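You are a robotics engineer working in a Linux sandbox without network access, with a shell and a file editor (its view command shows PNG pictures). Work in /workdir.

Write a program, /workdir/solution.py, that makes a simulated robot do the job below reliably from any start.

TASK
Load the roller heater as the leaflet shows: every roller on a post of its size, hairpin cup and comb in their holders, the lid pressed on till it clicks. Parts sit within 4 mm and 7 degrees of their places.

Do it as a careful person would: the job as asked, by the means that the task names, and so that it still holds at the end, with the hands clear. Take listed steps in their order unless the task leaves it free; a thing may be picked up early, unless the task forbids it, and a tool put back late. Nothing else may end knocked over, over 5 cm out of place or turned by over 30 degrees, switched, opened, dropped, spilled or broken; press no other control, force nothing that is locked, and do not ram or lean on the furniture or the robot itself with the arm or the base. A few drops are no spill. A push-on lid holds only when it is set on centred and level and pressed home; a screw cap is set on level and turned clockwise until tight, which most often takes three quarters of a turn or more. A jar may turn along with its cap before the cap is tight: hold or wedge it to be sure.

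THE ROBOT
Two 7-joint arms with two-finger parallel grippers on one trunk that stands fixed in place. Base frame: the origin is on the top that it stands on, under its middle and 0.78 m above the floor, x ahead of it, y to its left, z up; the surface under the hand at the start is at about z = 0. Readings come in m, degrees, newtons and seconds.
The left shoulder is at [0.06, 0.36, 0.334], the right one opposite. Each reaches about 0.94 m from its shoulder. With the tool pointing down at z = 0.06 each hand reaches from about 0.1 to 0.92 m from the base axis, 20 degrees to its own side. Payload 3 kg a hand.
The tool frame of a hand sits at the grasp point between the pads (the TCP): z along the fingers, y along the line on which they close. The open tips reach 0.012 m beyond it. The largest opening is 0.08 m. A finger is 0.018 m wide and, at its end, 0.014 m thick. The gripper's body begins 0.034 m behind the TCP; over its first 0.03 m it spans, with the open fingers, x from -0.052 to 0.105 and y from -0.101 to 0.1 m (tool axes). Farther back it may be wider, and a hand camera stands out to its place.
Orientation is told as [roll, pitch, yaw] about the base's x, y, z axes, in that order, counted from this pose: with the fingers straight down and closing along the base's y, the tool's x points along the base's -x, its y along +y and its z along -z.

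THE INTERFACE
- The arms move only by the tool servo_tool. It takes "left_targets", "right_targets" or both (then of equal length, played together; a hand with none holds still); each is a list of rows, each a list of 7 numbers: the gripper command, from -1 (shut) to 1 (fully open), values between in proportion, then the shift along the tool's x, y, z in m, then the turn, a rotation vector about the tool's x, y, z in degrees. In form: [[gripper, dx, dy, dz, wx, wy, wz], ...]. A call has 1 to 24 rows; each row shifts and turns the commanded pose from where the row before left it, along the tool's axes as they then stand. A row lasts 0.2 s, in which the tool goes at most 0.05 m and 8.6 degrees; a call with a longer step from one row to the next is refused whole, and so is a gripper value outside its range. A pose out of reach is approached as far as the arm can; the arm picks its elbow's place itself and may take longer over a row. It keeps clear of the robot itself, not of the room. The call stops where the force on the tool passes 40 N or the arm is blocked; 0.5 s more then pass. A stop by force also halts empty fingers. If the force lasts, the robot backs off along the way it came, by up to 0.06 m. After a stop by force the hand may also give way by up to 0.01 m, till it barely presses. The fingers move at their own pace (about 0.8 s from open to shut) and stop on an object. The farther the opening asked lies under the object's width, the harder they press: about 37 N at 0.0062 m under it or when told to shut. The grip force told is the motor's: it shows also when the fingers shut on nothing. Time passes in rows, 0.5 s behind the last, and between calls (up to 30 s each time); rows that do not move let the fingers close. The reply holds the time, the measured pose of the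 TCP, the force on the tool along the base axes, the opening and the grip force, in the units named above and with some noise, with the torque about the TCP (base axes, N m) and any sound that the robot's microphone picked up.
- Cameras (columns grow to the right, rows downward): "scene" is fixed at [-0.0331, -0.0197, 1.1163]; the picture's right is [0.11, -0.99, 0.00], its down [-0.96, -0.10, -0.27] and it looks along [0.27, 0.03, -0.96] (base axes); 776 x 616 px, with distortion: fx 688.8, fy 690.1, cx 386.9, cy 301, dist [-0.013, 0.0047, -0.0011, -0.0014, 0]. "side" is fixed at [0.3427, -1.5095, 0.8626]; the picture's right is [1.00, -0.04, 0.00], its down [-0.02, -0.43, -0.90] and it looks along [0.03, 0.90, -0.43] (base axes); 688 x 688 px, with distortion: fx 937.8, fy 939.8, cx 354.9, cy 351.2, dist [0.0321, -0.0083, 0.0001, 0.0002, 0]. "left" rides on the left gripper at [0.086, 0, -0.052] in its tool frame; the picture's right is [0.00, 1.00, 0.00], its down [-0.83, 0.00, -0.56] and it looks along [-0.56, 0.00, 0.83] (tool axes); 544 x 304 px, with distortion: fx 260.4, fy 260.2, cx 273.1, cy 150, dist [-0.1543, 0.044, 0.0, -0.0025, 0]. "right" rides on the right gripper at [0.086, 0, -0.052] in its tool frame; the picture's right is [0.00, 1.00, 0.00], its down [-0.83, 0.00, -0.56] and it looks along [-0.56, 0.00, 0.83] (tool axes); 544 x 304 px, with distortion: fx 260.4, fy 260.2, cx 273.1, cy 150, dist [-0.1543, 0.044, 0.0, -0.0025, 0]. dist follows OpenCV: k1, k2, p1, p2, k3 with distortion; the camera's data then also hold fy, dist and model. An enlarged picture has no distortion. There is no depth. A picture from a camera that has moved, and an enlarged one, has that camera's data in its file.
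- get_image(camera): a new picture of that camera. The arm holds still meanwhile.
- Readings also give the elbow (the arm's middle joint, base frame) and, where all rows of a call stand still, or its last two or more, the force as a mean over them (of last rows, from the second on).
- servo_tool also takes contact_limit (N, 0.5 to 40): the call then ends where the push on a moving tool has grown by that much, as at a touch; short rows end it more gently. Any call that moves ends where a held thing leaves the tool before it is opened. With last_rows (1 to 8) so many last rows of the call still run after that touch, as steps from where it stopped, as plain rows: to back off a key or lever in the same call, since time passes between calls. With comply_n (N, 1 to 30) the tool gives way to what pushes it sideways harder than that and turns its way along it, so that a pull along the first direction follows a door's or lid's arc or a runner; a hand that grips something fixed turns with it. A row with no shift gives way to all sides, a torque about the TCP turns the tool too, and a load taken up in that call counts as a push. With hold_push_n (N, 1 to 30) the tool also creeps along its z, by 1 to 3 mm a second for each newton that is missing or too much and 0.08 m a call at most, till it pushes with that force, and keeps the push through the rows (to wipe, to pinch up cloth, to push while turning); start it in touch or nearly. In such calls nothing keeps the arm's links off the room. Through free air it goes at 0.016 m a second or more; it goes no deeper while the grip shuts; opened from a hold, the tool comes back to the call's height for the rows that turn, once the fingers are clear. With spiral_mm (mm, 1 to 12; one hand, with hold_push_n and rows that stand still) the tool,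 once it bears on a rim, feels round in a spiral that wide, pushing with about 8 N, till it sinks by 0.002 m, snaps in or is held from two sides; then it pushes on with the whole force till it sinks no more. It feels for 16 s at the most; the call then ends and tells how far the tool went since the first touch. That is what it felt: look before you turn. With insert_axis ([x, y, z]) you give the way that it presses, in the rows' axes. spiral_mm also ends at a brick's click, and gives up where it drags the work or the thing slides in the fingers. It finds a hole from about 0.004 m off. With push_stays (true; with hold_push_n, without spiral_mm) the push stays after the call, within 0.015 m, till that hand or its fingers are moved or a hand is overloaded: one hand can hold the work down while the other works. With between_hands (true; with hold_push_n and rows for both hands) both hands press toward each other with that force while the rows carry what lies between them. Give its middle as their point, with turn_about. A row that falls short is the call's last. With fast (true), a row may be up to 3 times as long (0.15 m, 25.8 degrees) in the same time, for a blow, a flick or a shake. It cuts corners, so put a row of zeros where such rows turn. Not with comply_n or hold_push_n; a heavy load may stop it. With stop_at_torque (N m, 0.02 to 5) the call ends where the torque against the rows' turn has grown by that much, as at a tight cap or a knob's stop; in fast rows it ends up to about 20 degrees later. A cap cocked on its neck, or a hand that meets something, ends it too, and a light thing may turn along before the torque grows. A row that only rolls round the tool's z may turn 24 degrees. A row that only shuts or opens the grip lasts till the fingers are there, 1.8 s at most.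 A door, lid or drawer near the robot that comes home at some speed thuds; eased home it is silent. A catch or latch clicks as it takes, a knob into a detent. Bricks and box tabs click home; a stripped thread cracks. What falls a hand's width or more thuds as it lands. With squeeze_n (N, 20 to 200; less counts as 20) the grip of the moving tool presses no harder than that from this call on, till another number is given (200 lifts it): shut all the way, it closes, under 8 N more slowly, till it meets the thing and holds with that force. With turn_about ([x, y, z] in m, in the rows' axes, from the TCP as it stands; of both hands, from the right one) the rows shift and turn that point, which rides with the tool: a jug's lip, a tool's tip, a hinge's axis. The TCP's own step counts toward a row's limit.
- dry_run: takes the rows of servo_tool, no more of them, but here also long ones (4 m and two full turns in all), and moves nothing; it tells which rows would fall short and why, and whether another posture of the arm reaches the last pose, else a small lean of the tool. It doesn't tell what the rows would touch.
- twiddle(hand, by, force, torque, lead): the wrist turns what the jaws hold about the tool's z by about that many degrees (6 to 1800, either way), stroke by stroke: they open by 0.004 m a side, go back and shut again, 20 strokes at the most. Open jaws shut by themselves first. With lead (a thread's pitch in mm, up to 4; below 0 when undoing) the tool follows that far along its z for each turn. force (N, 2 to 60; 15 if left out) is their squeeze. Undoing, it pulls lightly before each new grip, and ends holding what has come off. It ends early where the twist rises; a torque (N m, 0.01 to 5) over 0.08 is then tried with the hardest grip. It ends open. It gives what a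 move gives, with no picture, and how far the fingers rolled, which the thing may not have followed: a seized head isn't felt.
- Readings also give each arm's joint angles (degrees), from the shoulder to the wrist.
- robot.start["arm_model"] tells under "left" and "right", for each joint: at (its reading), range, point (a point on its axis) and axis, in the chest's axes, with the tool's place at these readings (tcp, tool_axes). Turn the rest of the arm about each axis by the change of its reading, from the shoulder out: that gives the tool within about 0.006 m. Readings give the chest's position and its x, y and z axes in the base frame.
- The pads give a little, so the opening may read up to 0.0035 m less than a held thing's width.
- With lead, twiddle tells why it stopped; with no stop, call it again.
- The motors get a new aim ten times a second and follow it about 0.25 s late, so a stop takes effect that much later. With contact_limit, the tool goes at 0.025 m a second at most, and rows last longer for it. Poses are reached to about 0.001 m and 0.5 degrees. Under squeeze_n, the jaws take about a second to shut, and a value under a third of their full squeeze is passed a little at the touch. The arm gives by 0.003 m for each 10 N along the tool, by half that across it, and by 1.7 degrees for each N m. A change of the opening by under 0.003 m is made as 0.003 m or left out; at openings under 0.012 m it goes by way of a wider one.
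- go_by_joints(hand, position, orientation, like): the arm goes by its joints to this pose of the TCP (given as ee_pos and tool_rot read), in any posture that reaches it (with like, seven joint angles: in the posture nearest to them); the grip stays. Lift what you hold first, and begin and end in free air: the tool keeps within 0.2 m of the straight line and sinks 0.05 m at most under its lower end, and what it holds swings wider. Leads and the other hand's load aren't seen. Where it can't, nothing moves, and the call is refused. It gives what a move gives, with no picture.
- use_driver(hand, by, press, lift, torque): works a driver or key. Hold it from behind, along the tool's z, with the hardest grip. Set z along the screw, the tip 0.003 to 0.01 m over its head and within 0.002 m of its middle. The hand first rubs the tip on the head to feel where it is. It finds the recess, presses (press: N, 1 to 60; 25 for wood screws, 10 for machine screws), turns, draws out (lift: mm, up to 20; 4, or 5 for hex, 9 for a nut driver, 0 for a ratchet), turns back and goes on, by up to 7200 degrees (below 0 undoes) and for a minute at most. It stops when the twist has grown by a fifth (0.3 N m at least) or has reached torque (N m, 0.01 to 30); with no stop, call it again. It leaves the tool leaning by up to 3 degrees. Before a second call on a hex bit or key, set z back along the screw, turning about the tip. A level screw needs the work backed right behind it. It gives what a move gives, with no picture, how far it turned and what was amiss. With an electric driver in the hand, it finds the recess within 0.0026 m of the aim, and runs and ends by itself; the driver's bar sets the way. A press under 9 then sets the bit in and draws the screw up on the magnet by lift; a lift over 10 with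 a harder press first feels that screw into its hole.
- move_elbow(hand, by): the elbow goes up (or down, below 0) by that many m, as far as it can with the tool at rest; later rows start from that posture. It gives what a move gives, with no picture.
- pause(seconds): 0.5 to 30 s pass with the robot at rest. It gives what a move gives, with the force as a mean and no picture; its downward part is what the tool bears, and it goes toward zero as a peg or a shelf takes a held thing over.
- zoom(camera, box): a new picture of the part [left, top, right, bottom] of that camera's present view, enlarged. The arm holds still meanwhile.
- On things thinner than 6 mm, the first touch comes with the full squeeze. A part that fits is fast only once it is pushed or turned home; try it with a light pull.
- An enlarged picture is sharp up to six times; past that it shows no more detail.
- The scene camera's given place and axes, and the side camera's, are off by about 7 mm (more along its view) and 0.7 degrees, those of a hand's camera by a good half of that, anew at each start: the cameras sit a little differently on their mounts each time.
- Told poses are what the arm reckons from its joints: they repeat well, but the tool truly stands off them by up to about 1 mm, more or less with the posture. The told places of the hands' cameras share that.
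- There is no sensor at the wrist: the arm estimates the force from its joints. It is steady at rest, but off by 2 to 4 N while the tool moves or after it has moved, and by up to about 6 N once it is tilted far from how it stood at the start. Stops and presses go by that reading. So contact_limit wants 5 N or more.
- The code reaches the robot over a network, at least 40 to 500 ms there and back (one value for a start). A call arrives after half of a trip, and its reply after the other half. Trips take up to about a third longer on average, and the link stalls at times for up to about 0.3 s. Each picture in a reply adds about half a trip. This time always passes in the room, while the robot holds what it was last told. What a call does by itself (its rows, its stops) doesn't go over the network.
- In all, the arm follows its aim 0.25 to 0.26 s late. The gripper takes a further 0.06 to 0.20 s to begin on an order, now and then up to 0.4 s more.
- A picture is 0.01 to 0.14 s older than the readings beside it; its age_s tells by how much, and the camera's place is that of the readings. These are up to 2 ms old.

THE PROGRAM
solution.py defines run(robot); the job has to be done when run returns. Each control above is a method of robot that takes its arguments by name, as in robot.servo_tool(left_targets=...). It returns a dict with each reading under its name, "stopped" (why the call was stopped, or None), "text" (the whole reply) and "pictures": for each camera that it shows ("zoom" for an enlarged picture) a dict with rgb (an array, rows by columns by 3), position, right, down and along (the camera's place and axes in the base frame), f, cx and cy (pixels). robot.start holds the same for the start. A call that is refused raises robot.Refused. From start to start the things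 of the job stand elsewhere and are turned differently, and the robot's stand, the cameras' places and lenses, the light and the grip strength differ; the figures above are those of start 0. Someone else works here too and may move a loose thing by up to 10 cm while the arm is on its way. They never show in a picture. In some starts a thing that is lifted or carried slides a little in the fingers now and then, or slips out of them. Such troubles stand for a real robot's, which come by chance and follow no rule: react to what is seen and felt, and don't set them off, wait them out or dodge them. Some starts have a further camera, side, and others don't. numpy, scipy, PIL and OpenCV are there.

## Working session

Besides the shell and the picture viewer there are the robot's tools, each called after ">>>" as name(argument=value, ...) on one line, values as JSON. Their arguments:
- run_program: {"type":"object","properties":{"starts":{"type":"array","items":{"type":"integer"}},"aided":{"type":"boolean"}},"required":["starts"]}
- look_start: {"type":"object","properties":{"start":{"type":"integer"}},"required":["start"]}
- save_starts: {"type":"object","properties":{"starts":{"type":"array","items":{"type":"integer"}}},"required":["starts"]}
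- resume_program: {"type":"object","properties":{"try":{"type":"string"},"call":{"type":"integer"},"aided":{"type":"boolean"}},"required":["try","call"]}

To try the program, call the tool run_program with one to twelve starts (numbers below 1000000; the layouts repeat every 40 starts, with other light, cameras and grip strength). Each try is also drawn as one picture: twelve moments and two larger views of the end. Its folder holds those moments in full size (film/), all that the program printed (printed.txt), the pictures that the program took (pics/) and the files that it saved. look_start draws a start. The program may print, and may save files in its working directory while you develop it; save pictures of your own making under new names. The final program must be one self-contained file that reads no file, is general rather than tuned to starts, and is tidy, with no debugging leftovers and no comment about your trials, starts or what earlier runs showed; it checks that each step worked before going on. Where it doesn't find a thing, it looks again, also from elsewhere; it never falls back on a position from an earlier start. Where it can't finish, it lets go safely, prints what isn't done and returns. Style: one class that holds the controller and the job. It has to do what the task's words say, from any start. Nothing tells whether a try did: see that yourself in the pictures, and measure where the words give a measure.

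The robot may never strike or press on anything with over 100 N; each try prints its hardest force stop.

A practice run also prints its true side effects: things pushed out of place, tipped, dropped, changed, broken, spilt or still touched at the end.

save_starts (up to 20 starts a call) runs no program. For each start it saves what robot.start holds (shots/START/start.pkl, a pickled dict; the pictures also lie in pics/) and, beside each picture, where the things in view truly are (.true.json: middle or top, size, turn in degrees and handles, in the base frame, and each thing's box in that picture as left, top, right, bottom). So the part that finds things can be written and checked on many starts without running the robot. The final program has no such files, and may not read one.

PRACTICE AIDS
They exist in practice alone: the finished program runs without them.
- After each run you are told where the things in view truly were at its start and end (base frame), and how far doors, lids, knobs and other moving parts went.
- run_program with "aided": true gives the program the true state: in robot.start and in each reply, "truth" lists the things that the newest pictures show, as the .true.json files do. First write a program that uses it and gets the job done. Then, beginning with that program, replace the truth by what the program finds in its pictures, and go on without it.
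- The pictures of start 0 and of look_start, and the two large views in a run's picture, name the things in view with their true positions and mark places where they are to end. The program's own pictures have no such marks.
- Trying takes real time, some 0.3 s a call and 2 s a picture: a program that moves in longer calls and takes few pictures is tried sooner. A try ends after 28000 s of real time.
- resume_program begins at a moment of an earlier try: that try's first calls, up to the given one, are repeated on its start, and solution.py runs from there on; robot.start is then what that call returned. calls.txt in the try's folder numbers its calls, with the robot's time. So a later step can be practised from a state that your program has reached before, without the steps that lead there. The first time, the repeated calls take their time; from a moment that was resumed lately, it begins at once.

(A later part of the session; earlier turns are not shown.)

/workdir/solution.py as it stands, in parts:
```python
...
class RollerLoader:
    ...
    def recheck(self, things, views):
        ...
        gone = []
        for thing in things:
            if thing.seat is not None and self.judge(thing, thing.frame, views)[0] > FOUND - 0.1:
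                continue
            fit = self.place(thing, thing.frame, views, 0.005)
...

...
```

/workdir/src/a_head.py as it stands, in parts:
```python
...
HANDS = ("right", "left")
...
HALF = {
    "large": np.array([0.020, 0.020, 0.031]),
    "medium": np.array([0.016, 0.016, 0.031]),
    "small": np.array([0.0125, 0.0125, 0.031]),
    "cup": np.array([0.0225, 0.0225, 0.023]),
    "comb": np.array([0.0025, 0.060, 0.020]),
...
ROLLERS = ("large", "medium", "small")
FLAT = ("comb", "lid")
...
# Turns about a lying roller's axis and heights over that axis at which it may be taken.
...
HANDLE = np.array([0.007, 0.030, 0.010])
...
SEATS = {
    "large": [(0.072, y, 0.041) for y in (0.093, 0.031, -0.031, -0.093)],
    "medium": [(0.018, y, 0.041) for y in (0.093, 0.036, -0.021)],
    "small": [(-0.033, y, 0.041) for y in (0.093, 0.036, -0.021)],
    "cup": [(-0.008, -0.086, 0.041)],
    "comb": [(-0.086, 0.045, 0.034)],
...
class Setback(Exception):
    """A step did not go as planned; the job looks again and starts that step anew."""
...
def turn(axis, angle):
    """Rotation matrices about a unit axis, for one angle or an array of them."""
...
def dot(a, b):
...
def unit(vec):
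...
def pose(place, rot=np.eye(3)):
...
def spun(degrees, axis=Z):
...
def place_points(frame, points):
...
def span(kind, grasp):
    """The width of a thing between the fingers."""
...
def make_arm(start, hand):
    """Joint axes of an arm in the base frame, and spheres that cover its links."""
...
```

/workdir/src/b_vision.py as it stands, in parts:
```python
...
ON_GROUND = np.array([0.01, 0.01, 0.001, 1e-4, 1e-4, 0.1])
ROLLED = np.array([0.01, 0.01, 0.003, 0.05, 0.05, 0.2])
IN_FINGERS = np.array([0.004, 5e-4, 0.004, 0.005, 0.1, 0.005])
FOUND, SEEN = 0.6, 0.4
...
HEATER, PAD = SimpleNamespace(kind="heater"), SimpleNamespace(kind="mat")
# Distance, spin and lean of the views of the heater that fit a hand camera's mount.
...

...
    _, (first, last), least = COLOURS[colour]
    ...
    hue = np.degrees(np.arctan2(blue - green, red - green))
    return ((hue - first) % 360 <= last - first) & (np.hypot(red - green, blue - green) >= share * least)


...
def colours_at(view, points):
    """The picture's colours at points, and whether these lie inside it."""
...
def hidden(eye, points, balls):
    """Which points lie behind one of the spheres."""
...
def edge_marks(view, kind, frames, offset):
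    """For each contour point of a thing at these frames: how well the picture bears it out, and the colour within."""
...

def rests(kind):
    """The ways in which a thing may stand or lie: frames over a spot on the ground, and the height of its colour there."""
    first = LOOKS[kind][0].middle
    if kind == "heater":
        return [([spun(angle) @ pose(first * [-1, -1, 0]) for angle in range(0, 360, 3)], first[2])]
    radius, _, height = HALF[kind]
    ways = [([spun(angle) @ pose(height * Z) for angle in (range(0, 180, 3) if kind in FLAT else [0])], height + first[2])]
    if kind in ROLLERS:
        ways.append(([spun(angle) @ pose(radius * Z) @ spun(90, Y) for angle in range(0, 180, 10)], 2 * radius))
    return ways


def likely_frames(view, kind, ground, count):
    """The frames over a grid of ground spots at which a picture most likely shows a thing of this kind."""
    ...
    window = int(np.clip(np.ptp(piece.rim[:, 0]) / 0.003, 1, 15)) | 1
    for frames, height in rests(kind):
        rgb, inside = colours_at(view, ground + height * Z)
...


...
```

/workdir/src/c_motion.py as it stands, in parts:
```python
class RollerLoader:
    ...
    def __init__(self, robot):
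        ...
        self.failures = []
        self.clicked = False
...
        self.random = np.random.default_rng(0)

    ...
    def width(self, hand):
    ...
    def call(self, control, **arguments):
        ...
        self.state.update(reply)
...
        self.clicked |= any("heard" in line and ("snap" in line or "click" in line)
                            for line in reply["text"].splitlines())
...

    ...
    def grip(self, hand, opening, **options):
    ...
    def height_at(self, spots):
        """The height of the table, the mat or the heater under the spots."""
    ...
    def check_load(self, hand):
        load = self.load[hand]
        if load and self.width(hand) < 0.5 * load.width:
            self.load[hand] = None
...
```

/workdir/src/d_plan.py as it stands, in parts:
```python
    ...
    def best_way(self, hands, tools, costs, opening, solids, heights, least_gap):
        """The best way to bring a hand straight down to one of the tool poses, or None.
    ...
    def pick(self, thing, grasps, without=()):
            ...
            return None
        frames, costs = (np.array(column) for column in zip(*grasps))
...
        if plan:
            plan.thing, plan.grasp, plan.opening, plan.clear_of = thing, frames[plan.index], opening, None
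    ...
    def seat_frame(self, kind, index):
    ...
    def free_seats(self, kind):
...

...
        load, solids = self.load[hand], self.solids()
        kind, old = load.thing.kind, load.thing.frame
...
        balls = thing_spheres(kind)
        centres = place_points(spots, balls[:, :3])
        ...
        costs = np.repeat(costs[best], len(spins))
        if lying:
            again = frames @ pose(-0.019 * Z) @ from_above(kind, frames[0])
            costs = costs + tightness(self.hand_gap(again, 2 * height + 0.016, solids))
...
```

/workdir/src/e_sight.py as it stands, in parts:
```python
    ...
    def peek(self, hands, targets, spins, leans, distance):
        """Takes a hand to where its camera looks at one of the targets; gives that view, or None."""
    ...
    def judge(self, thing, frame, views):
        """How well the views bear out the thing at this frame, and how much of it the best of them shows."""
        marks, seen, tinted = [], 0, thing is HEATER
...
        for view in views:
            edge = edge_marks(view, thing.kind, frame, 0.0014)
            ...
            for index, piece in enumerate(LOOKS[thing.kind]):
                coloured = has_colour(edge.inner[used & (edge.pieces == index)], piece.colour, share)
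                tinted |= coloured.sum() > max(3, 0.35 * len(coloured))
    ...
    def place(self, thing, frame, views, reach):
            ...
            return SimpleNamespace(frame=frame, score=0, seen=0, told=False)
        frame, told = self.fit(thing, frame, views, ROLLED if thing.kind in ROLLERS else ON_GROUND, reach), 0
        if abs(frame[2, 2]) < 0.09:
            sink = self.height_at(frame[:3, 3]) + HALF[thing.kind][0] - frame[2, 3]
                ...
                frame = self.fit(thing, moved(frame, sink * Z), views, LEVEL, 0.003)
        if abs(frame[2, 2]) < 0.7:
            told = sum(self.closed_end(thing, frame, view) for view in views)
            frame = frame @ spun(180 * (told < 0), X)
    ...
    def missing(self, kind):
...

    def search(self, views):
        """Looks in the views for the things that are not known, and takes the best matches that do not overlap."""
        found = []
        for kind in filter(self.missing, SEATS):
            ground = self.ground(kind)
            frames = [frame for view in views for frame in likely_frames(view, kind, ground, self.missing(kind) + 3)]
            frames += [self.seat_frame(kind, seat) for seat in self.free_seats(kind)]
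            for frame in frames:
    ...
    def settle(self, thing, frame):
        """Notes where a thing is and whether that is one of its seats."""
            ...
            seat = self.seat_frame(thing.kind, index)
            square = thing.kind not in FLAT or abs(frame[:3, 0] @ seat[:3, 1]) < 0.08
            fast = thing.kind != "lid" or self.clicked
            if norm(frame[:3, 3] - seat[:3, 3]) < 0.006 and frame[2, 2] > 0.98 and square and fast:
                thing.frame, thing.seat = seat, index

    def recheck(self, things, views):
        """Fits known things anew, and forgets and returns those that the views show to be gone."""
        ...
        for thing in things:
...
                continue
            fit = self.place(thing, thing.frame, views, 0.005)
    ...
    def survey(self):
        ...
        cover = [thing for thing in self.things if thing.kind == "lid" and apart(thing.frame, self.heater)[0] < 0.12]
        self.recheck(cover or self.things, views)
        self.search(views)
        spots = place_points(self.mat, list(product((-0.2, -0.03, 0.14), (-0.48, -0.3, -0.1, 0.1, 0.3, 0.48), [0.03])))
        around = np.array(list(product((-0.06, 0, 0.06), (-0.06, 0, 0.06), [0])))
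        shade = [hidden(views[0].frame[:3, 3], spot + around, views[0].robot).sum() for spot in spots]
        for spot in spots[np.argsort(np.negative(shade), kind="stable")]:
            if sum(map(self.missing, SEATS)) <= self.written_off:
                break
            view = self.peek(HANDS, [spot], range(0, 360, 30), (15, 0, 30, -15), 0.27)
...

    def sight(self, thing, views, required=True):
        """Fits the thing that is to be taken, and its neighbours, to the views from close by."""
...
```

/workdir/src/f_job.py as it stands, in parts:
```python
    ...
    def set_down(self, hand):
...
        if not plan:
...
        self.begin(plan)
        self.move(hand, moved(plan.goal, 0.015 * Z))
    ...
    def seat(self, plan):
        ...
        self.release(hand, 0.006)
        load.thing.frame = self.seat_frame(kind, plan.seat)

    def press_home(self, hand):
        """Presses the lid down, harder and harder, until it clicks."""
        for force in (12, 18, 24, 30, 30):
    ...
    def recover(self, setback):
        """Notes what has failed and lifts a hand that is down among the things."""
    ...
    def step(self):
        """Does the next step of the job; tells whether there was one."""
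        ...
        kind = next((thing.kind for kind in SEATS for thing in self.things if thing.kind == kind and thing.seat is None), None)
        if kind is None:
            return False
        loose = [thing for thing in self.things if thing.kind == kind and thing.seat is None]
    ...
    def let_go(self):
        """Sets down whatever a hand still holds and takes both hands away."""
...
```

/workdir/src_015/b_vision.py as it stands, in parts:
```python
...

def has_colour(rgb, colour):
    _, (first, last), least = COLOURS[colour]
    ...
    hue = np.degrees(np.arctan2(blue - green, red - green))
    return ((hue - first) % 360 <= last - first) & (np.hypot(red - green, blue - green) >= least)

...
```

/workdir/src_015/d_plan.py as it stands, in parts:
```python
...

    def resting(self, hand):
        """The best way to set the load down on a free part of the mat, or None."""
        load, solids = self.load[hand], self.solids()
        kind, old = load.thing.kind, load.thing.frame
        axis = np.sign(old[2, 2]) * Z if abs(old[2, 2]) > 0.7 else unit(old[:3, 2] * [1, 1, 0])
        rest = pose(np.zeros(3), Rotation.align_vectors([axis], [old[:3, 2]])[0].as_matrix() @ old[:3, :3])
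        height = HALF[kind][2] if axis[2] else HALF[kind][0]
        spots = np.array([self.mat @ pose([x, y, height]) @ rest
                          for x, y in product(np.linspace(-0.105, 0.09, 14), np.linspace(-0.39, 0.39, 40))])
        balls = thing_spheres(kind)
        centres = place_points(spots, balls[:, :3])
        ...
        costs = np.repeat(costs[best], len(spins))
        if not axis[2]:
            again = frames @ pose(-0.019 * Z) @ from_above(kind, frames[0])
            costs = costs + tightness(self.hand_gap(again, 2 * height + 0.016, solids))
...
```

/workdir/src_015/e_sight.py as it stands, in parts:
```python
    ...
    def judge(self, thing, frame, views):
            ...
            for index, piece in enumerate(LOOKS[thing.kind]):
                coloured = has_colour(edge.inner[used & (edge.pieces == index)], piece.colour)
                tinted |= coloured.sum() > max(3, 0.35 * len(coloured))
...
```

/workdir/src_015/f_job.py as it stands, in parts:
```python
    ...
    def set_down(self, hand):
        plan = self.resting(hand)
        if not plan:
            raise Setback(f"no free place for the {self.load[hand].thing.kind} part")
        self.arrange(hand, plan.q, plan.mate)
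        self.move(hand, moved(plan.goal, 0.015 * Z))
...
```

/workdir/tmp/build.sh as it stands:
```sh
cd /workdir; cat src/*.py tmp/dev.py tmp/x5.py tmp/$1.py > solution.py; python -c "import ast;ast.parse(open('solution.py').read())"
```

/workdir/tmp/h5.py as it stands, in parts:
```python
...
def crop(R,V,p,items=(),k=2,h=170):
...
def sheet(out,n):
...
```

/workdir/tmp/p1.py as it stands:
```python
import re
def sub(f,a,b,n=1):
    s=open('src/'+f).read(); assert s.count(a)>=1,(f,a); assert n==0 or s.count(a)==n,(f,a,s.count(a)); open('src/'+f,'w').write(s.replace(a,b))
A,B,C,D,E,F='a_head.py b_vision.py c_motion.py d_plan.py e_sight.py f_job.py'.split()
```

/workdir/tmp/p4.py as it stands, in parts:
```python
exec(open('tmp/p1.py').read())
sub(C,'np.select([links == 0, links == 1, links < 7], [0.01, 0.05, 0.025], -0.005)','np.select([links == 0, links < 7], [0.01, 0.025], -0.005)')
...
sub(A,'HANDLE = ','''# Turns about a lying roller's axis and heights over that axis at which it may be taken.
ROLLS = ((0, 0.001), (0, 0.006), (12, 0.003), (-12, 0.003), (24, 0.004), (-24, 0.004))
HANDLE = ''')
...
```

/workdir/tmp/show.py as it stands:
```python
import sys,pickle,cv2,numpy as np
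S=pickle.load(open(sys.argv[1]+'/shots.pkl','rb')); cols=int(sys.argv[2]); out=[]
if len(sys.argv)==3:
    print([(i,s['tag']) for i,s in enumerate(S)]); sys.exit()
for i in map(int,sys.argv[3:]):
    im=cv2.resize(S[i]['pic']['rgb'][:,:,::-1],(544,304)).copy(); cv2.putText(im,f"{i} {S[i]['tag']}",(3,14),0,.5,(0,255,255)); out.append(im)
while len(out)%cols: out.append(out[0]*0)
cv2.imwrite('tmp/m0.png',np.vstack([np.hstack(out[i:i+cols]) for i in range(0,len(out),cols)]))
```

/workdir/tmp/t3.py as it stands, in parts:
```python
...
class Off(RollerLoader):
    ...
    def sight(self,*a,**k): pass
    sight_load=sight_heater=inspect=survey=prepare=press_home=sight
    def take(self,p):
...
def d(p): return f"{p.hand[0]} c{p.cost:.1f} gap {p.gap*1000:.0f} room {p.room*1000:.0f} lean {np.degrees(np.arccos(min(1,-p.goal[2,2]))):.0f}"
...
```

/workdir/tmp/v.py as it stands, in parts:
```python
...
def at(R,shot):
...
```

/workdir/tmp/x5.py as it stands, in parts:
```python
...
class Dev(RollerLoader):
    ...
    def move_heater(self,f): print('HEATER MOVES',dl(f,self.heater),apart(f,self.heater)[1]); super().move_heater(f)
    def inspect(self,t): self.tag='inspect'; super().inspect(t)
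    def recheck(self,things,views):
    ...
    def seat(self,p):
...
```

```bash
cd /workdir; cat > tmp/p5.py <<'EOF'
exec(open('tmp/p1.py').read())
sub(A,"ROLLS = ((0, 0.001), (0, 0.006), (12, 0.003), (-12, 0.003), (24, 0.004), (-24, 0.004))","ROLLS = ((0, 0.001), (0, 0.006), (12, 0.004), (-12, 0.004), (12, 0.009), (-12, 0.009))")
sub(D,'''        frames, costs = (np.array(column) for column in zip(*grasps))
        opening = span(thing.kind, frames[0]) + 0.016
        solids = self.solids([thing, *without])
        plan = self.best_way(HANDS, thing.frame @ frames, costs, opening, solids, (0.11, 0.075, 0.05), 0.002)
''','''        frames, costs = (np.array(column) for column in zip(*grasps))
        tools, opening = thing.frame @ frames, span(thing.kind, frames[0]) + 0.016
        tips = place_points(tools, [(0.009 * x, (opening / 2 + 0.014) * y, 0.012) for x, y in product((-1, 1), repeat=2)])
        fit = ((tips[..., 2] - self.height_at(tips)).min(1) > 0.002) & (np.abs(tools[:, 2, 1]) < 0.25)
        frames, solids = frames[fit], self.solids([thing, *without])
        plan = self.best_way(HANDS, tools[fit], costs[fit], opening, solids, (0.11, 0.075, 0.05), 0.002) if fit.any() else None
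''')
sub(B,'''def has_colour(rgb, colour):''','''def has_colour(rgb, colour, share=1.0):''')
sub(B,'''blue - green) >= least)''','''blue - green) >= share * least)''')
sub(E,'''        marks, seen, tinted = [], 0, thing is HEATER
''','''        marks, seen, tinted = [], 0, thing is HEATER
        share = 0.5 if any(thing is known for known in self.things) else 1.0
''')
sub(E,"(edge.pieces == index)], piece.colour)","(edge.pieces == index)], piece.colour, share)")
sub(E,'''            if thing.seat is not None and self.judge(thing, thing.frame, views)[0] > FOUND - 0.1:
''','''            if thing.seat is not None and self.judge(thing, thing.frame, views)[0] > STILL_SEATED.get(thing.kind, 0.2):
''')
sub(B,"FOUND, SEEN = 0.6, 0.4\n","""FOUND, SEEN = 0.6, 0.4
STILL_SEATED = {"cup": 0.36, "comb": 0.36}
""")
sub(D,'''    def resting(self, hand):
        """The best way to set the load down on a free part of the mat, or None."""
        load, solids = self.load[hand], self.solids()
        kind, old = load.thing.kind, load.thing.frame
        axis = np.sign(old[2, 2]) * Z if abs(old[2, 2]) > 0.7 else unit(old[:3, 2] * [1, 1, 0])
        rest = pose(np.zeros(3), Rotation.align_vectors([axis], [old[:3, 2]])[0].as_matrix() @ old[:3, :3])
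        height = HALF[kind][2] if axis[2] else HALF[kind][0]
        spots = np.array([self.mat @ pose([x, y, height]) @ rest
                          for x, y in product(np.linspace(-0.105, 0.09, 14), np.linspace(-0.39, 0.39, 40))])
''','''    def resting(self, hand, lying):
        """The best way to stand or lay the load on a free part of the mat, or None."""
        load, solids = self.load[hand], self.solids()
        kind, old = load.thing.kind, load.thing.frame
        up = -unit(load.grip[2, :3] * [1, 1, 0])
        rest = np.array([Z, np.cross(up, Z), up]) if lying else turn(Z, np.arctan2(old[1, 0], old[0, 0]))
        height = HALF[kind][0 if lying else 2]
        spots = np.array([pose(spot, rest) for spot in place_points(self.mat, list(product(
            np.linspace(-0.105, 0.09, 14), np.linspace(-0.39, 0.39, 40), [height])))])
''')
sub(D,"        if not axis[2]:\n","        if lying:\n")
sub(F,'''        plan = self.resting(hand)
        if not plan:
            raise Setback(f"no free place for the {self.load[hand].thing.kind} part")
''','''        kind, slant = self.load[hand].thing.kind, self.load[hand].grip[2, 2]
        plan = slant < -0.45 and self.resting(hand, lying=False)
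        plan = plan or kind in ROLLERS and abs(slant) < 0.85 and self.resting(hand, lying=True)
        if not plan:
            raise Setback(f"no free place for the {kind} part")
''')
sub(C,'''        self.clicked |= any(''','''        self.slipped = "left the tool" in (reply["stopped"] or "")
        self.clicked |= any(''')
sub(C,"        self.clicked = False\n","        self.clicked = False\n        self.slipped = False\n")
sub(C,"        if load and self.width(hand) < 0.5 * load.width:","        if load and self.width(hand) < 0.5 * load.width:")
EOF
python tmp/p5.py; grep -n "slipped" src/*.py; grep -B3 -A12 "w=0.03 g=0.0 stop=stopped in row 5" runs/01*/log.txt | cut -c1-250
```

```text
src/c_motion.py:24:        self.slipped = False
src/c_motion.py:45:        self.slipped = "left the tool" in (reply["stopped"] or "")
src/c_motion.py:295:            raise Setback(f"the {load.thing.kind} part slipped out of the {hand} hand")
runs/019_start74/log.txt-  #44 servo r {} t=111.7 p=[0.4071, -0.172, 0.0868] rot=[0.2, 0.1, 30.1] F=[0.4, -0.3, 0.8] T=[0.25, 0.02, -0.04] w=0.0559 g=0.1 stop=None []
runs/019_start74/log.txt-  #45 servo r {'contact_limit': 10} t=113.5 p=[0.4075, -0.1721, 0.0609] rot=[0.2, 0.1, 30.1] F=[-1.2, 0.1, 1.0] T=[0.09, -0.11, 0.16] w=0.0559 g=0.0 stop=None []
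runs/019_start74/log.txt-  #46 servo r {'squeeze_n': 40} t=115.4 p=[0.4067, -0.1721, 0.0615] rot=[0.2, 0.1, 30.1] F=[0.4, 0.5, 0.6] T=[0.15, 0.06, -0.02] w=0.04 g=32.8 stop=None []
runs/019_start74/log.txt:  #47 servo r {} t=117.1 p=[0.4066, -0.1724, 0.1639] rot=[0.1, -0.2, 30.1] F=[-0.2, 0.2, 0.2] T=[-0.02, -0.12, -0.13] w=0.03 g=0.0 stop=stopped in row 5 (right hand): the held thing left the tool; the commanded pose is now th
runs/019_start74/log.txt-Setback: the right hand ended 7 mm from its goal (stopped in row 5 (right hand): the held thing left the tool; the commanded pose is now the measured one)
runs/019_start74/log.txt-  #48 servo r {} t=118.1 p=[0.4064, -0.1727, 0.1797] rot=[0.1, -0.1, 30.1] F=[-1.0, 1.2, -0.4] T=[-0.06, -0.17, -0.09] w=0.0 g=25.5 stop=None []
runs/019_start74/log.txt-  GONE large [ 0.4071 -0.1723  0.041 ] None 0.0 err 
runs/019_start74/log.txt-SURVEY shots 21 24 missing {} seated 0
runs/019_start74/log.txt-TAKE large [ 0.4787 -0.1003  0.0408]  left 0.6 0.0139 
runs/019_start74/log.txt-  #54 servo l {} t=127.0 p=[0.3984, 0.5967, 0.5308] rot=[0.0, 0.0, -0.1] F=[1.5, -0.2, -0.2] T=[-0.05, 0.02, -0.03] w=0.0559 g=0.0 stop=None []
runs/019_start74/log.txt-  SNAP 25 left take large
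runs/019_start74/log.txt-  SIGHT large moved [-0.7 -0.7  0.5] err  [0.9 1. ]
runs/019_start74/log.txt-  #60 servo l {} t=136.5 p=[0.4784, -0.1011, 0.1018] rot=[0.0, 0.0, -60.0] F=[0.3, 0.3, 0.4] T=[-0.12, -0.04, 0.05] w=0.0559 g=0.1 stop=None []
runs/019_start74/log.txt-  SNAP 26 left take large
runs/019_start74/log.txt-  SIGHT large moved [ 0.4 -0.4 -0.6] err  [0.96 1.  ]
runs/019_start74/log.txt-  #62 servo l {} t=138.0 p=[0.4789, -0.1015, 0.0863] rot=[0.0, -0.1, -60.0] F=[1.1, 0.4, 0.8] T=[-0.2, 0.06, 0.15] w=0.0559 g=0.1 stop=None []
```

```bash
cd /workdir; cat > tmp/p6.py <<'EOF'
exec(open('tmp/p1.py').read())
sub(C,'''        self.slipped = "left the tool" in (reply["stopped"] or "")
''','')
sub(C,"        self.slipped = False\n","")
sub(B,'''def rests(kind):
    """The ways in which a thing may stand or lie: frames over a spot on the ground, and the height of its colour there."""
''','''def rests(kind, leaning):
    """The ways in which a thing may stand, lie or lean: frames over a ground spot, and the height of its colour there."""
''')
sub(B,'''    radius, _, height = HALF[kind]
    ways =''','''    radius, _, height = HALF[kind]
    if leaning:
        middles = [(tilt, height * np.cos(tilt) + radius * np.sin(tilt)) for tilt in np.radians([25, 45, 65])]
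        return [([spun(angle) @ pose(middle * Z, turn(Y, tilt)) for angle in range(0, 360, 15)], middle)
                for tilt, middle in middles]
    ways =''')
sub(B,"def likely_frames(view, kind, ground, count):","def likely_frames(view, kind, ground, count, leaning=False):")
sub(B,"in rests(kind):","in rests(kind, leaning):")
sub(B,"IN_FINGERS =","LEANING = np.array([0.01, 0.01, 0.005, 0.15, 0.15, 0.2])\nIN_FINGERS =")
sub(E,'''        frame, told = self.fit(thing, frame, views, ROLLED if thing.kind in ROLLERS else ON_GROUND, reach), 0
''','''        leaning = thing.kind in ROLLERS and 0.2 < abs(frame[2, 2]) < 0.97
        spread = LEANING if leaning else ROLLED if thing.kind in ROLLERS else ON_GROUND
        frame, told = self.fit(thing, frame, views, spread, reach), 0
''')
sub(E,"        if abs(frame[2, 2]) < 0.7:\n            told","        if leaning or abs(frame[2, 2]) < 0.7:\n            told")
sub(E,"def search(self, views):","def search(self, views, leaning=False):")
sub(E,'''        for kind in filter(self.missing, SEATS):
            ground = self.ground(kind)
            frames = [frame for view in views for frame in likely_frames(view, kind, ground, self.missing(kind) + 3)]
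''','''        for kind in filter(self.missing, ROLLERS if leaning else SEATS):
            ground, count = self.ground(kind), self.missing(kind) + 3
            frames = [frame for view in views for frame in likely_frames(view, kind, ground, count, leaning)]
''')
EOF
python tmp/p6.py; cat > tmp/h8.py <<'EOF'
__name__='x'; exec(open('tmp/h5.py').read())
out=[]
for i in (21,46,60,90,113,133):
    R,V=load('019_start40',i); n=len(R.things); t0=time.time()
    R.things=[t for t in R.things]; R.recheck(R.things,V); R.search(V); m={k:R.missing(k) for k in SEATS if R.missing(k)}; n=len(R.things)
    R.search(V,True)
    for t in R.things[n:]:
        print(i,m,t.kind,t.frame[:3,3]*1000,t.frame[:3,2],t.told,R.judge(t,t.frame,V),time.time()-t0)
    out.append(crop(R,V,np.array([.33,-.11,.03]),[(t,t.frame) for t in R.things[n:]],k=2))
sheet(out,3)
EOF
python tmp/h8.py; grep -i "large" runs/019_start40/*.txt | grep -v log.txt | head -20; ls runs/019_start40
```

```text
21 {'large': 1} large [331.01 -64.74  46.28] [-0.06  0.77  0.64] True (np.float64(1.0), np.float64(1.0)) 6.736262559890747
46 {'large': 1} large [330.79 -64.72  46.45] [-0.05  0.76  0.64] True (np.float64(1.0), np.float64(1.0)) 7.330222845077515
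60 {'large': 1} large [332.3  -64.88  41.57] [-0.05  0.77  0.63] True (np.float64(0.9995848476865669), np.float64(1.0)) 8.083348989486694
90 {'large': 1} large [331.12 -64.76  45.87] [-0.05  0.77  0.64] True (np.float64(1.0), np.float64(1.0)) 7.766456127166748
113 {'large': 1} large [331.41 -64.78  45.7 ] [-0.06  0.77  0.64] True (np.float64(1.0), np.float64(1.0)) 7.422121286392212
133 {'large': 1} large [331.2  -64.76  45.87] [-0.05  0.77  0.64] True (np.float64(1.0), np.float64(1.0)) 7.516571044921875
runs/019_start40/printed.txt:Setback: the large part slipped out of the right hand
runs/019_start40/printed.txt:Setback: no free place for the large part
runs/019_start40/printed.txt:Setback: no free place for the large part
runs/019_start40/printed.txt:Setback: no free place for the large part
runs/019_start40/printed.txt:Setback: no free place for the large part
runs/019_start40/printed.txt:Setback: no free place for the large part
runs/019_start40/printed.txt:Setback: no free place for the large part
runs/019_start40/printed.txt:Setback: no free place for the large part
runs/019_start40/printed.txt:Setback: no free place for the large part
runs/019_start40/printed.txt:Setback: no free place for the large part
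runs/019_start40/printed.txt:Not loaded: large (1)
calls.txt
film
film.png
log.txt
pics
printed.txt
shots.pkl
solution.py
```

```bash
cd /workdir; cat > tmp/p7.py <<'EOF'
exec(open('tmp/p1.py').read())
sub(E,'''        self.recheck(cover or self.things, views)
        self.search(views)
''','''        self.recheck(cover or self.things, views)
        if not self.free_seats("lid"):
            return
        self.search(views)
        self.search(views, leaning=True)
        if all(thing.seat is not None or thing.kind == "lid" for thing in self.things):
            self.written_off = 0
''')
sub(E,'''            square = thing.kind not in FLAT or abs(frame[:3, 0] @ seat[:3, 1]) < 0.08
            fast = thing.kind != "lid" or self.clicked
            if norm(frame[:3, 3] - seat[:3, 3]) < 0.006 and frame[2, 2] > 0.98 and square and fast:
''','''            near = norm(frame[:3, 3] - seat[:3, 3]) < (0.004 if thing.kind == "comb" else 0.006)
            square = thing.kind not in FLAT or abs(frame[:3, 1] @ seat[:3, 1]) > np.cos(np.radians(4))
            if near and square and frame[2, 2] > 0.98 and (thing.kind != "lid" or self.clicked):
''')
sub(E,'''    def sight(self, thing, views, required=True):''','''    def check_comb(self, comb):
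        """Looks at the comb in its holder from the side, as one of its ends may have stayed up on the rim."""
        heading = np.degrees(np.arctan2(comb.frame[1, 0], comb.frame[0, 0]))
        view = self.peek(HANDS, [comb.frame[:3, 3]], heading + np.array([0, 180, 25, -25, 155, 205]), (-12, 0), 0.22)
        guesses = [comb.frame @ pose(0.007 * abs(end) * Z) @ spun(6.7 * end, X) for end in (0, 1, -1)]
        best = max((self.place(comb, frame, [view] if view else [], 0.004) for frame in guesses), key=lambda fit: fit.score)
        if best.score > FOUND:
            self.settle(comb, best.frame)
        if comb.seat is None:
            raise Setback("the comb does not sit in its holder")

    def sight(self, thing, views, required=True):''')
sub(F,'''        load.thing.frame = self.seat_frame(kind, plan.seat)
''','''        load.thing.frame = self.seat_frame(kind, plan.seat)
        if kind == "comb":
            self.check_comb(load.thing)
''')
sub(F,"        if kind is None:\n","        if kind is None or not self.free_seats(\"lid\"):\n")
EOF
python tmp/p7.py; sed -i 's/sight_load=sight_heater=inspect=/sight_load=check_comb=sight_heater=inspect=/' tmp/t3.py
python - <<'EOF'
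s=open('/workdir/tmp/x5.py').read()
s=s.replace("    def inspect(self,t):","""    def check_comb(self,t):
        self.tag='combcheck'; self.verbose=True
        try: super().check_comb(t)
        finally: self.verbose=False
    verbose=False
    def place(self,t,f,v,r):
        p=super().place(t,f,v,r)
        if self.verbose: print('  COMBFIT',round(p.score,2),round(p.seen,2),(inv(self.seat_frame('comb',0))@p.frame)[:3,3]*1000,round(p.frame[2,1],3),self.truth and tru(self,'comb'))
        return p
    def inspect(self,t):""")
open('/workdir/tmp/x5.py','w').write(s)
EOF
cat > tmp/m_e2.py <<'EOF'
def MAIN(d):
    st0=pickle.load(open('/workdir/shots/0/start.pkl','rb')); d.arms={h:make_arm(st0,h) for h in HANDS}; d.robot.start=dict(d.robot.start,pictures=st0['pictures'])
    restore(d,'019_start40',133)
    comb=[t for t in d.things if t.kind=='comb'][0]
    try: d.check_comb(comb)
    except Setback as e: d.recover(e)
    while d.setbacks<6:
        try:
            if not d.step(): break
        except Setback as e: d.recover(e)
    d.let_go()
EOF
sh tmp/build.sh m_e2
```

```text
(no output)
```

>>> resume_program(try="019_start40", call=438, aided=true)

```text
start 40: the program ran to its end; ended at 895 s after 71 calls; force stops 0; side effects: none; picture: runs/020_start40/film.png
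truly, at the start (base frame, m): roller heater middle [0.343, 0.102, 0.052], turned -89.0 degrees; large hair roller middle [0.265, -0.239, 0.04], turned -89.0 degrees; large hair roller middle [0.334, -0.093, 0.04], turned -89.0 degrees; large hair roller middle [0.407, -0.164, 0.04], turned -89.0 degrees; large hair roller middle [0.478, -0.091, 0.04], turned -89.0 degrees; medium hair roller middle [0.173, -0.178, 0.016], turned 92.0 degrees; medium hair roller middle [0.222, -0.328, 0.04], turned -114.0 degrees; medium hair roller middle [0.479, -0.162, 0.04], turned -89.0 degrees; small hair roller middle [0.174, -0.24, 0.012], turned -88.0 degrees; small hair roller middle [0.335, -0.165, 0.04], turned -89.0 degrees; small hair roller middle [0.406, -0.092, 0.04], turned -89.0 degrees; hairpin cup middle [0.409, -0.236, 0.032], turned -89.0 degrees; setting comb middle [0.252, 0.38, 0.029], turned -89.0 degrees; clear heater lid middle [0.397, 0.405, 0.062], turned -89.0 degrees; iron heat dial middle [0.495, -0.435, 0.085], turned to 0.0 degrees (shut 0.0, open 270.0); iron middle [0.48, -0.435, 0.082], turned 0.0 degrees
truly, at the end (base frame, m): roller heater middle [0.343, 0.102, 0.052], turned -89.0 degrees; large hair roller middle [0.413, 0.197, 0.081], turned 47.0 degrees; large hair roller middle [0.416, 0.01, 0.081], turned 49.0 degrees; large hair roller middle [0.415, 0.072, 0.081], turned -72.0 degrees; large hair roller middle [0.415, 0.135, 0.081], turned -103.0 degrees; medium hair roller middle [0.362, 0.081, 0.081], turned -104.0 degrees; medium hair roller middle [0.358, 0.195, 0.081], turned -114.0 degrees; medium hair roller middle [0.36, 0.139, 0.081], turned 47.0 degrees; small hair roller middle [0.31, 0.08, 0.081], turned 173.0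 degrees; small hair roller middle [0.308, 0.195, 0.081], turned -85.0 degrees; small hair roller middle [0.309, 0.138, 0.081], turned -72.0 degrees; hairpin cup middle [0.337, 0.016, 0.073], turned 2.0 degrees; setting comb middle [0.255, 0.15, 0.07], turned -89.0 degrees; clear heater lid middle [0.365, 0.103, 0.096], turned 91.0 degrees; case lid middle [0.639, -0.8, 0.282], turned to 102.0 degrees (shut 0.0, open 102.0)
truly, parts that move: iron heat dial turns from 0 (shut) to 270 (open) degrees: 0 at the start, 0 to 0 on the way, 0 at the end; case lid turns from 0 (shut) to 102 (open) degrees: 102 at the start, 102 to 102 on the way, 102 at the end
```

```bash
cd /workdir; grep -vE "^  #" runs/020_start40/log.txt | cut -c1-220; python tmp/show.py runs/020_start40 2 0 1
```

```text
  SNAP 0 right combcheck
  COMBFIT 0.18 1.0 [-5.692  -0.3074  0.063 ] 0.0 [([0.255, 0.15, 0.07], -89.0, 7)]
  COMBFIT 0.24 1.0 [1.947  0.1805 6.979 ] 0.117 [([0.255, 0.15, 0.07], -89.0, 7)]
  COMBFIT 0.19 1.0 [2.2242 1.9054 6.9853] -0.117 [([0.255, 0.15, 0.07], -89.0, 7)]
SURVEY shots 1 4 missing {} seated 11
TAKE large [ 0.3312 -0.0648  0.0461] lying left 5.0 0.0175 
  SNAP 5 left take large
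  SIGHT large moved [ 0.  -0.5 -1.8] err [ 0.2 -0.3  0.2] [1. 1.]
  SNAP 6 left take large
  SIGHT large moved [-0.1 -0.1 -0.7] err [ 0.1 -0.5 -0.5] [1. 1.]
MEET
  SNAP 7 right meet
  SNAP 8 left meet
  LOAD large slid [0. 0. 0.] 0.0 err [ 0.5 -0.4 -0.5] [0.93 1.  ]
SEAT right 3 0 2.1 0.012
  SNAP 9 right seat large
  LOAD large slid [-1.1  0.  -0.7] 1.8 err [ 0.7  0.4 -0.6] [0.92 0.83]
SURVEY shots 10 13 missing {} seated 12
TAKE lid [0.4585 0.395  0.0512]  left 0.9 0.0331 
  SNAP 14 left take lid
  SIGHT lid moved [-0.4  0.9  0.1] err [ 0.2  0.9 -0.7] [0.99 0.74]
  SNAP 15 left take lid
  SIGHT lid moved [0.  0.2 0.6] err [ 0.2  1.  -0.1] [0.98 0.62]
SEAT left 0 0 0.7 0.0188
  SNAP 16 left seat lid
  LOAD lid slid [-0.6  0.   8.1] 0.1 err [-0.7 -2.5  0.9] [0.84 0.55]
SURVEY shots 17 20 missing {} seated 13
```

View /workdir/tmp/m0.png

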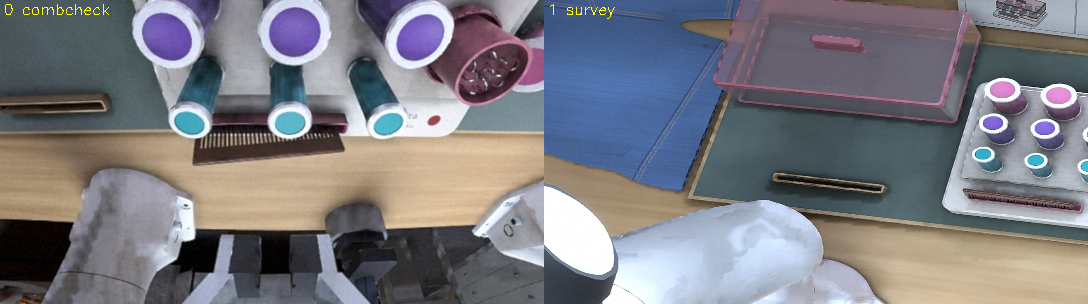

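```bash
cd /workdir; cat > tmp/h9.py <<'EOF'
__name__='x'; exec(open('tmp/h5.py').read())
R,V=load('020_start40',0,1); t=[t for t in R.things if t.kind=='comb'][0]; v=V[0]; out=[]
print(v.white)
for end in (0,1,-1):
    f=t.frame@pose(.007*abs(end)*Z)@spun(6.7*end,X); p=R.place(t,f,V,.004); e=edge_marks(v,'comb',p.frame,.0014)
    print(end,p.score,e.marks[e.shown].mean(),has_colour(e.inner[e.shown],'brown',.5).mean())
    if end==1: print(e.inner[e.shown][::3].round())
    out.append(crop(R,V,t.frame[:3,3],[(t,p.frame)],4,h=340)[170:-170])
print(v.rgb[190,270]/v.white,v.rgb[143,300]/v.white,v.rgb[150,230]/v.white)
s=np.maximum(dot(v.rgb/v.white,np.array((2,-2.35,.25))),0)
out.append(cv2.cvtColor(cv2.resize(np.clip(s[95:180,185:355]*6,0,255).astype(np.uint8),(680,340)),8))
sheet(out,2)
EOF
python tmp/h9.py
```

```text
[0.99 0.99 1.02]
0 0.17718826003774202 0.17718826003774202 0.7647058823529411
1 0.23953656451285674 0.23953656451285674 0.8235294117647058
[[ 68.  46.  40.]
 [ 66.  46.  38.]
 [ 69.  52.  49.]
 [ 86.  67.  64.]
 [ 95.  77.  73.]
 [207. 183. 150.]]
-1 0.18786205195320058 0.18786205195320058 0.6470588235294118
[209.87 182.1  147.6 ] [55.46 42.61 39.1 ] [58.41 41.43 35.98]
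```

View /workdir/tmp/m0.png

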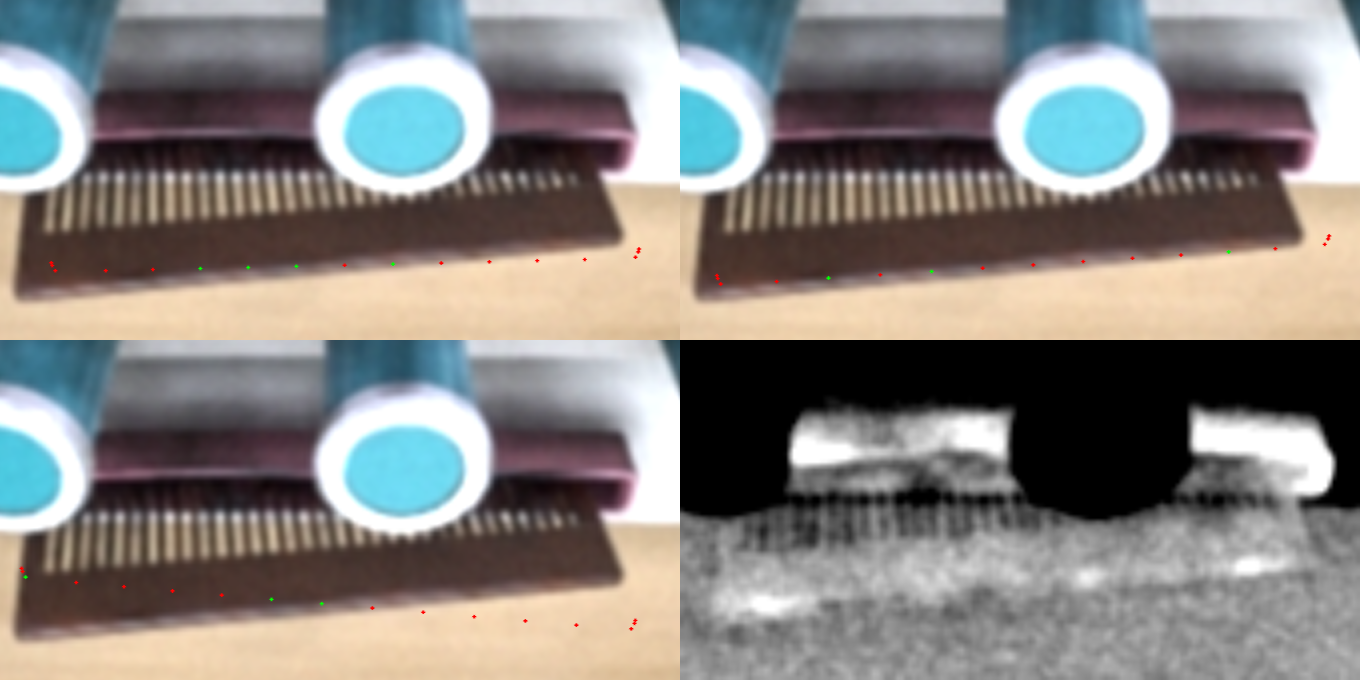

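```bash
cd /workdir; export OMP_NUM_THREADS=1; cat > tmp/h10.py <<'EOF'
__name__='x'; exec(open('tmp/h5.py').read())
import glob
# colour of the table beside the mat and of the comb's top, in hand and scene pictures of many runs
for run in sorted(glob.glob('runs/01[679]*')):
    S=pickle.load(open(run+'/shots.pkl','rb')); i=[k for k,s in enumerate(S) if s['tag'].startswith('take')]
    if not i: continue
    R,V=load(run[5:],i[0],1); V=[at(R,s) for s in S[:i[0]]]; comb=[t for t in R.things if t.kind=='comb'][0]; o=[]
    for cam in ('scene','left','right'):
        tb=[];cb=[]
        for v in V:
            if v.camera!=cam: continue
            p=place_points(R.mat,[(-.185,y,-.009) for y in np.linspace(-.1,.15,12)]); rgb,ins=colours_at(v,p[None]); tb+=list(rgb[0][ins[0]&~hidden(v.frame[:3,3],p,v.robot)])
            p=place_points(comb.frame,[(0,y,.016) for y in np.linspace(-.05,.05,12)]); rgb,ins=colours_at(v,p[None]); cb+=list(rgb[0][ins[0]&~hidden(v.frame[:3,3],p,v.robot)])
        for a in (tb,cb):
            m=np.median(a,0) if len(a) else np.zeros(3); o.append(f"{m.round().astype(int)} {m@(2,-2.35,.25):3.0f}")
    print(run[5:].ljust(13),' | '.join(o))
EOF
python tmp/h10.py; (python tmp/h3.py q > tmp/o1.txt &  python tmp/h3.py q "COLOURS['brown']=((2,-2.45,.2),(-46,-5),.22)" > tmp/o2.txt; wait); cat tmp/o1.txt tmp/o2.txt
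```

```text
016_start41   [126 107  80]  20 | [58 38 29]  34 | [154 131 100]  27 | [59 37 27]  39 | [153 133 100]  18 | [73 48 35]  42
016_start44   [125 111  85]  12 | [54 39 36]  26 | [156 139 110]  14 | [59 36 25]  40 | [162 147 118]   9 | [77 54 45]  39
016_start62   [128 108  82]  22 | [54 33 24]  36 | [132 112  91]  24 | [44 27 19]  30 | [144 124  97]  21 | [62 43 34]  31
016_start66   [154 132 102]  22 | [76 52 44]  42 | [159 143 112]   9 | [67 51 46]  24 | [171 152 119]  15 | [70 51 41]  29
017_start102  [174 151 117]  22 | [54 36 28]  31 | [170 161 135]  -6 | [47 31 24]  26 | [185 170 133]   3 | [80 72 62]   8
017_start106  [155 135 101]  18 | [60 37 26]  39 | [156 139 110]  14 | [46 28 21]  31 | [162 142 110]  18 | [66 42 31]  41
017_start81   [170 147 114]  23 | [64 40 31]  41 | [160 144 117]  10 | [39 24 17]  27 | [175 153 121]  21 | [58 38 29]  33
017_start84   [160 138 106]  23 | [62 38 29]  42 | [186 165 135]  18 | [53 32 25]  38 | [172 153 123]  16 | [76 54 42]  36
019_start124  [138 122  92]  13 | [61 42 34]  32 | [162 141 110]  19 | [61 41 31]  35 | [158 138 107]  19 | [69 49 40]  33
019_start40   [185 161 124]  22 | [59 35 24]  40 | [163 142 115]  21 | [50 35 30]  25 | [180 158 128]  21 | [59 41 33]  29
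019_start43   [150 129 101]  22 | [54 42 38]  18 | [171 149 119]  21 | [70 48 36]  37 | [174 157 129]  11 | [73 53 43]  32
019_start49   [152 132 101]  19 | [60 41 31]  33 | [153 133 105]  19 | [67 42 33]  43 | [142 125  96]  15 | [66 46 34]  34
019_start50   [162 140 107]  21 | [62 41 35]  37 | [170 151 123]  16 | [54 34 28]  35 | [147 130  99]  13 | [52 38 31]  21
019_start51   [139 118  92]  22 | [52 39 32]  20 | [146 128 100]  17 | [58 40 32]  30 | [164 144 115]  17 | [66 48 37]  29
019_start65   [155 133 103]  23 | [58 36 26]  38 | [147 127  99]  19 | [47 34 27]  21 | [159 141 111]  15 | [61 42 31]  31
019_start74   [168 138 109]  38 | [49 29 19]  35 | [162 140 113]  23 | [50 34 26]  26 | [178 156 124]  20 | [56 40 32]  26
tile 20 rms [1.04 1.95 0.01 0.24 0.99] max [2.44 6.51 0.05 0.83 1.  ] score low [0.54 0.84 0.86 0.86 0.88]
hand 31 rms [0.96 1.03 0.08 0.28 0.99] max [1.56 3.12 0.18 0.81 1.  ] score low [0.8  0.82 0.87 0.94 0.97]
seated 7 rms [1.36 2.2  0.02 0.65 0.89] max [5.37 6.1  0.03 2.3  1.  ] score low [0.22 0.85 0.85 0.85 0.96]
empty 7 rms [3.02 3.56 0.01 1.   0.24] max [5.34 7.04 0.03 5.54 0.3 ] score low [0.   0.   0.   0.13 0.21]
held 9 rms [0.22 2.47 1.55 1.92 0.92] max [0.47 6.98 3.48 5.51 1.  ] score low [0.68 0.86 0.86 0.87 0.88]
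tile 20 rms [1.08 1.95 0.01 0.25 0.98] max [2.47 6.76 0.04 0.97 1.  ] score low [0.81 0.84 0.85 0.86 0.86]
hand 31 rms [1.09 1.78 0.06 0.52 0.95] max [ 2.04 12.23  0.19  1.76  1.  ] score low [0.8  0.83 0.83 0.84 0.87]
seated 7 rms [1.49 2.03 0.02 0.51 0.86] max [5.05 5.89 0.05 1.7  1.  ] score low [0.18 0.85 0.85 0.86 0.95]
empty 7 rms [3.43 2.99 0.01 1.39 0.06] max [8.11 6.66 0.02 5.54 0.19] score low [0. 0. 0. 0. 0.]
held 9 rms [0.15 2.38 1.64 1.78 0.87] max [0.27 5.31 3.43 5.75 1.  ] score low [0.59 0.61 0.76 0.8  0.8 ]
```

```bash
cd /workdir; export OMP_NUM_THREADS=1; T='def strength(rgb,kind,pieces):
    v=dot(rgb,np.array([COLOURS[piece.colour][0] for piece in LOOKS[kind]])[pieces])
    return np.maximum(v-K*np.maximum(rgb.mean(-1)-B0,0),0) if kind=="comb" else v'
(python tmp/h3.py q "$T" "K=.5;B0=80" > tmp/o1.txt &  python tmp/h3.py q "$T" "K=.4;B0=65" > tmp/o2.txt; wait); cat tmp/o1.txt tmp/o2.txt; cat tmp/h3lib.py
```

```text
tile 20 rms [1.04 1.92 0.01 0.24 0.99] max [2.44 6.49 0.05 0.83 1.  ] score low [0.54 0.86 0.86 0.86 0.88]
hand 31 rms [0.94 1.   0.08 0.29 0.99] max [1.43 3.12 0.19 1.05 1.  ] score low [0.8  0.87 0.89 0.93 0.97]
seated 7 rms [1.4  1.93 0.02 0.58 0.89] max [5.04 5.61 0.05 2.07 1.  ] score low [0.17 0.85 0.85 0.85 0.99]
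empty 7 rms [3.27 3.33 0.01 1.06 0.17] max [6.39 6.42 0.02 4.56 0.27] score low [0.   0.   0.   0.08 0.11]
held 9 rms [0.21 2.49 1.58 1.85 0.92] max [0.41 7.06 3.78 5.75 1.  ] score low [0.67 0.71 0.86 0.89 0.9 ]
tile 20 rms [1.03 1.6  0.01 0.41 0.99] max [2.43 4.08 0.05 3.45 1.  ] score low [0.74 0.86 0.88 0.88 0.92]
hand 31 rms [0.93 1.   0.08 0.34 0.98] max [1.43 3.11 0.2  1.16 1.  ] score low [0.8  0.87 0.89 0.91 0.96]
seated 7 rms [1.44 1.92 0.03 0.53 0.89] max [4.96 5.72 0.06 1.73 1.  ] score low [0.18 0.84 0.85 0.85 1.  ]
empty 7 rms [3.53 3.44 0.01 0.92 0.15] max [7.29 6.72 0.02 4.26 0.24] score low [0.   0.   0.   0.05 0.07]
held 9 rms [0.2  2.49 1.65 1.91 0.91] max [0.35 7.05 3.85 5.8  1.  ] score low [0.65 0.68 0.86 0.89 0.9 ]
exec(open('tmp/v.py').read())
lib=[]
for run in sorted(glob.glob('runs/01[3-7]_start*')):
    try: S=pickle.load(open(run+'/shots.pkl','rb'))
    except Exception as e: continue
    if not S or 'mounts' not in S[-1]: continue
    s=int(run.split('start')[1])
    tr=[t for t in from_truth(json.load(open(f'shots/{s%40}/pics/000_scene.true.json'))['things'])[1] if t.kind=='comb'][0].frame
    idx=[i for i,sh in enumerate(S) if sh['tag']=='take comb']
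    if s==84: idx=idx[:2]
    for i in idx: lib.append(('hand',run,i,tr,[S[i]]))
    tiles=[i for i in range(len(S)-3) if all(S[i+k]['cam']=='scene' and S[i+k]['tag']=='survey' for k in range(4))]
    st=lambda i:[t for t in S[i]['things'] if t['kind']=='comb']
    a=[i for i in tiles if st(i) and st(i)[0]['seat'] is None]
    for i in a[:1]+a[-1:]: lib.append(('tile',run,i,tr,S[i:i+4]))
    for i in [i for i in tiles if st(i) and st(i)[0]['seat'] is not None][:1]:
        lib.append(('seated',run,i,st(i)[0]['frame'],S[i:i+4])); lib.append(('empty',run,i,tr,S[i:i+4]))
    for i,sh in enumerate(S):
        L=[(h,g) for h,(k,g) in sh['loads'].items() if k=='comb']
        if L: lib.append(('held',run,i,sh['tools'][L[0][0]]@L[0][1],[sh]))
pickle.dump(lib,open('tmp/comblib.pkl','wb')); print(len(lib))
```

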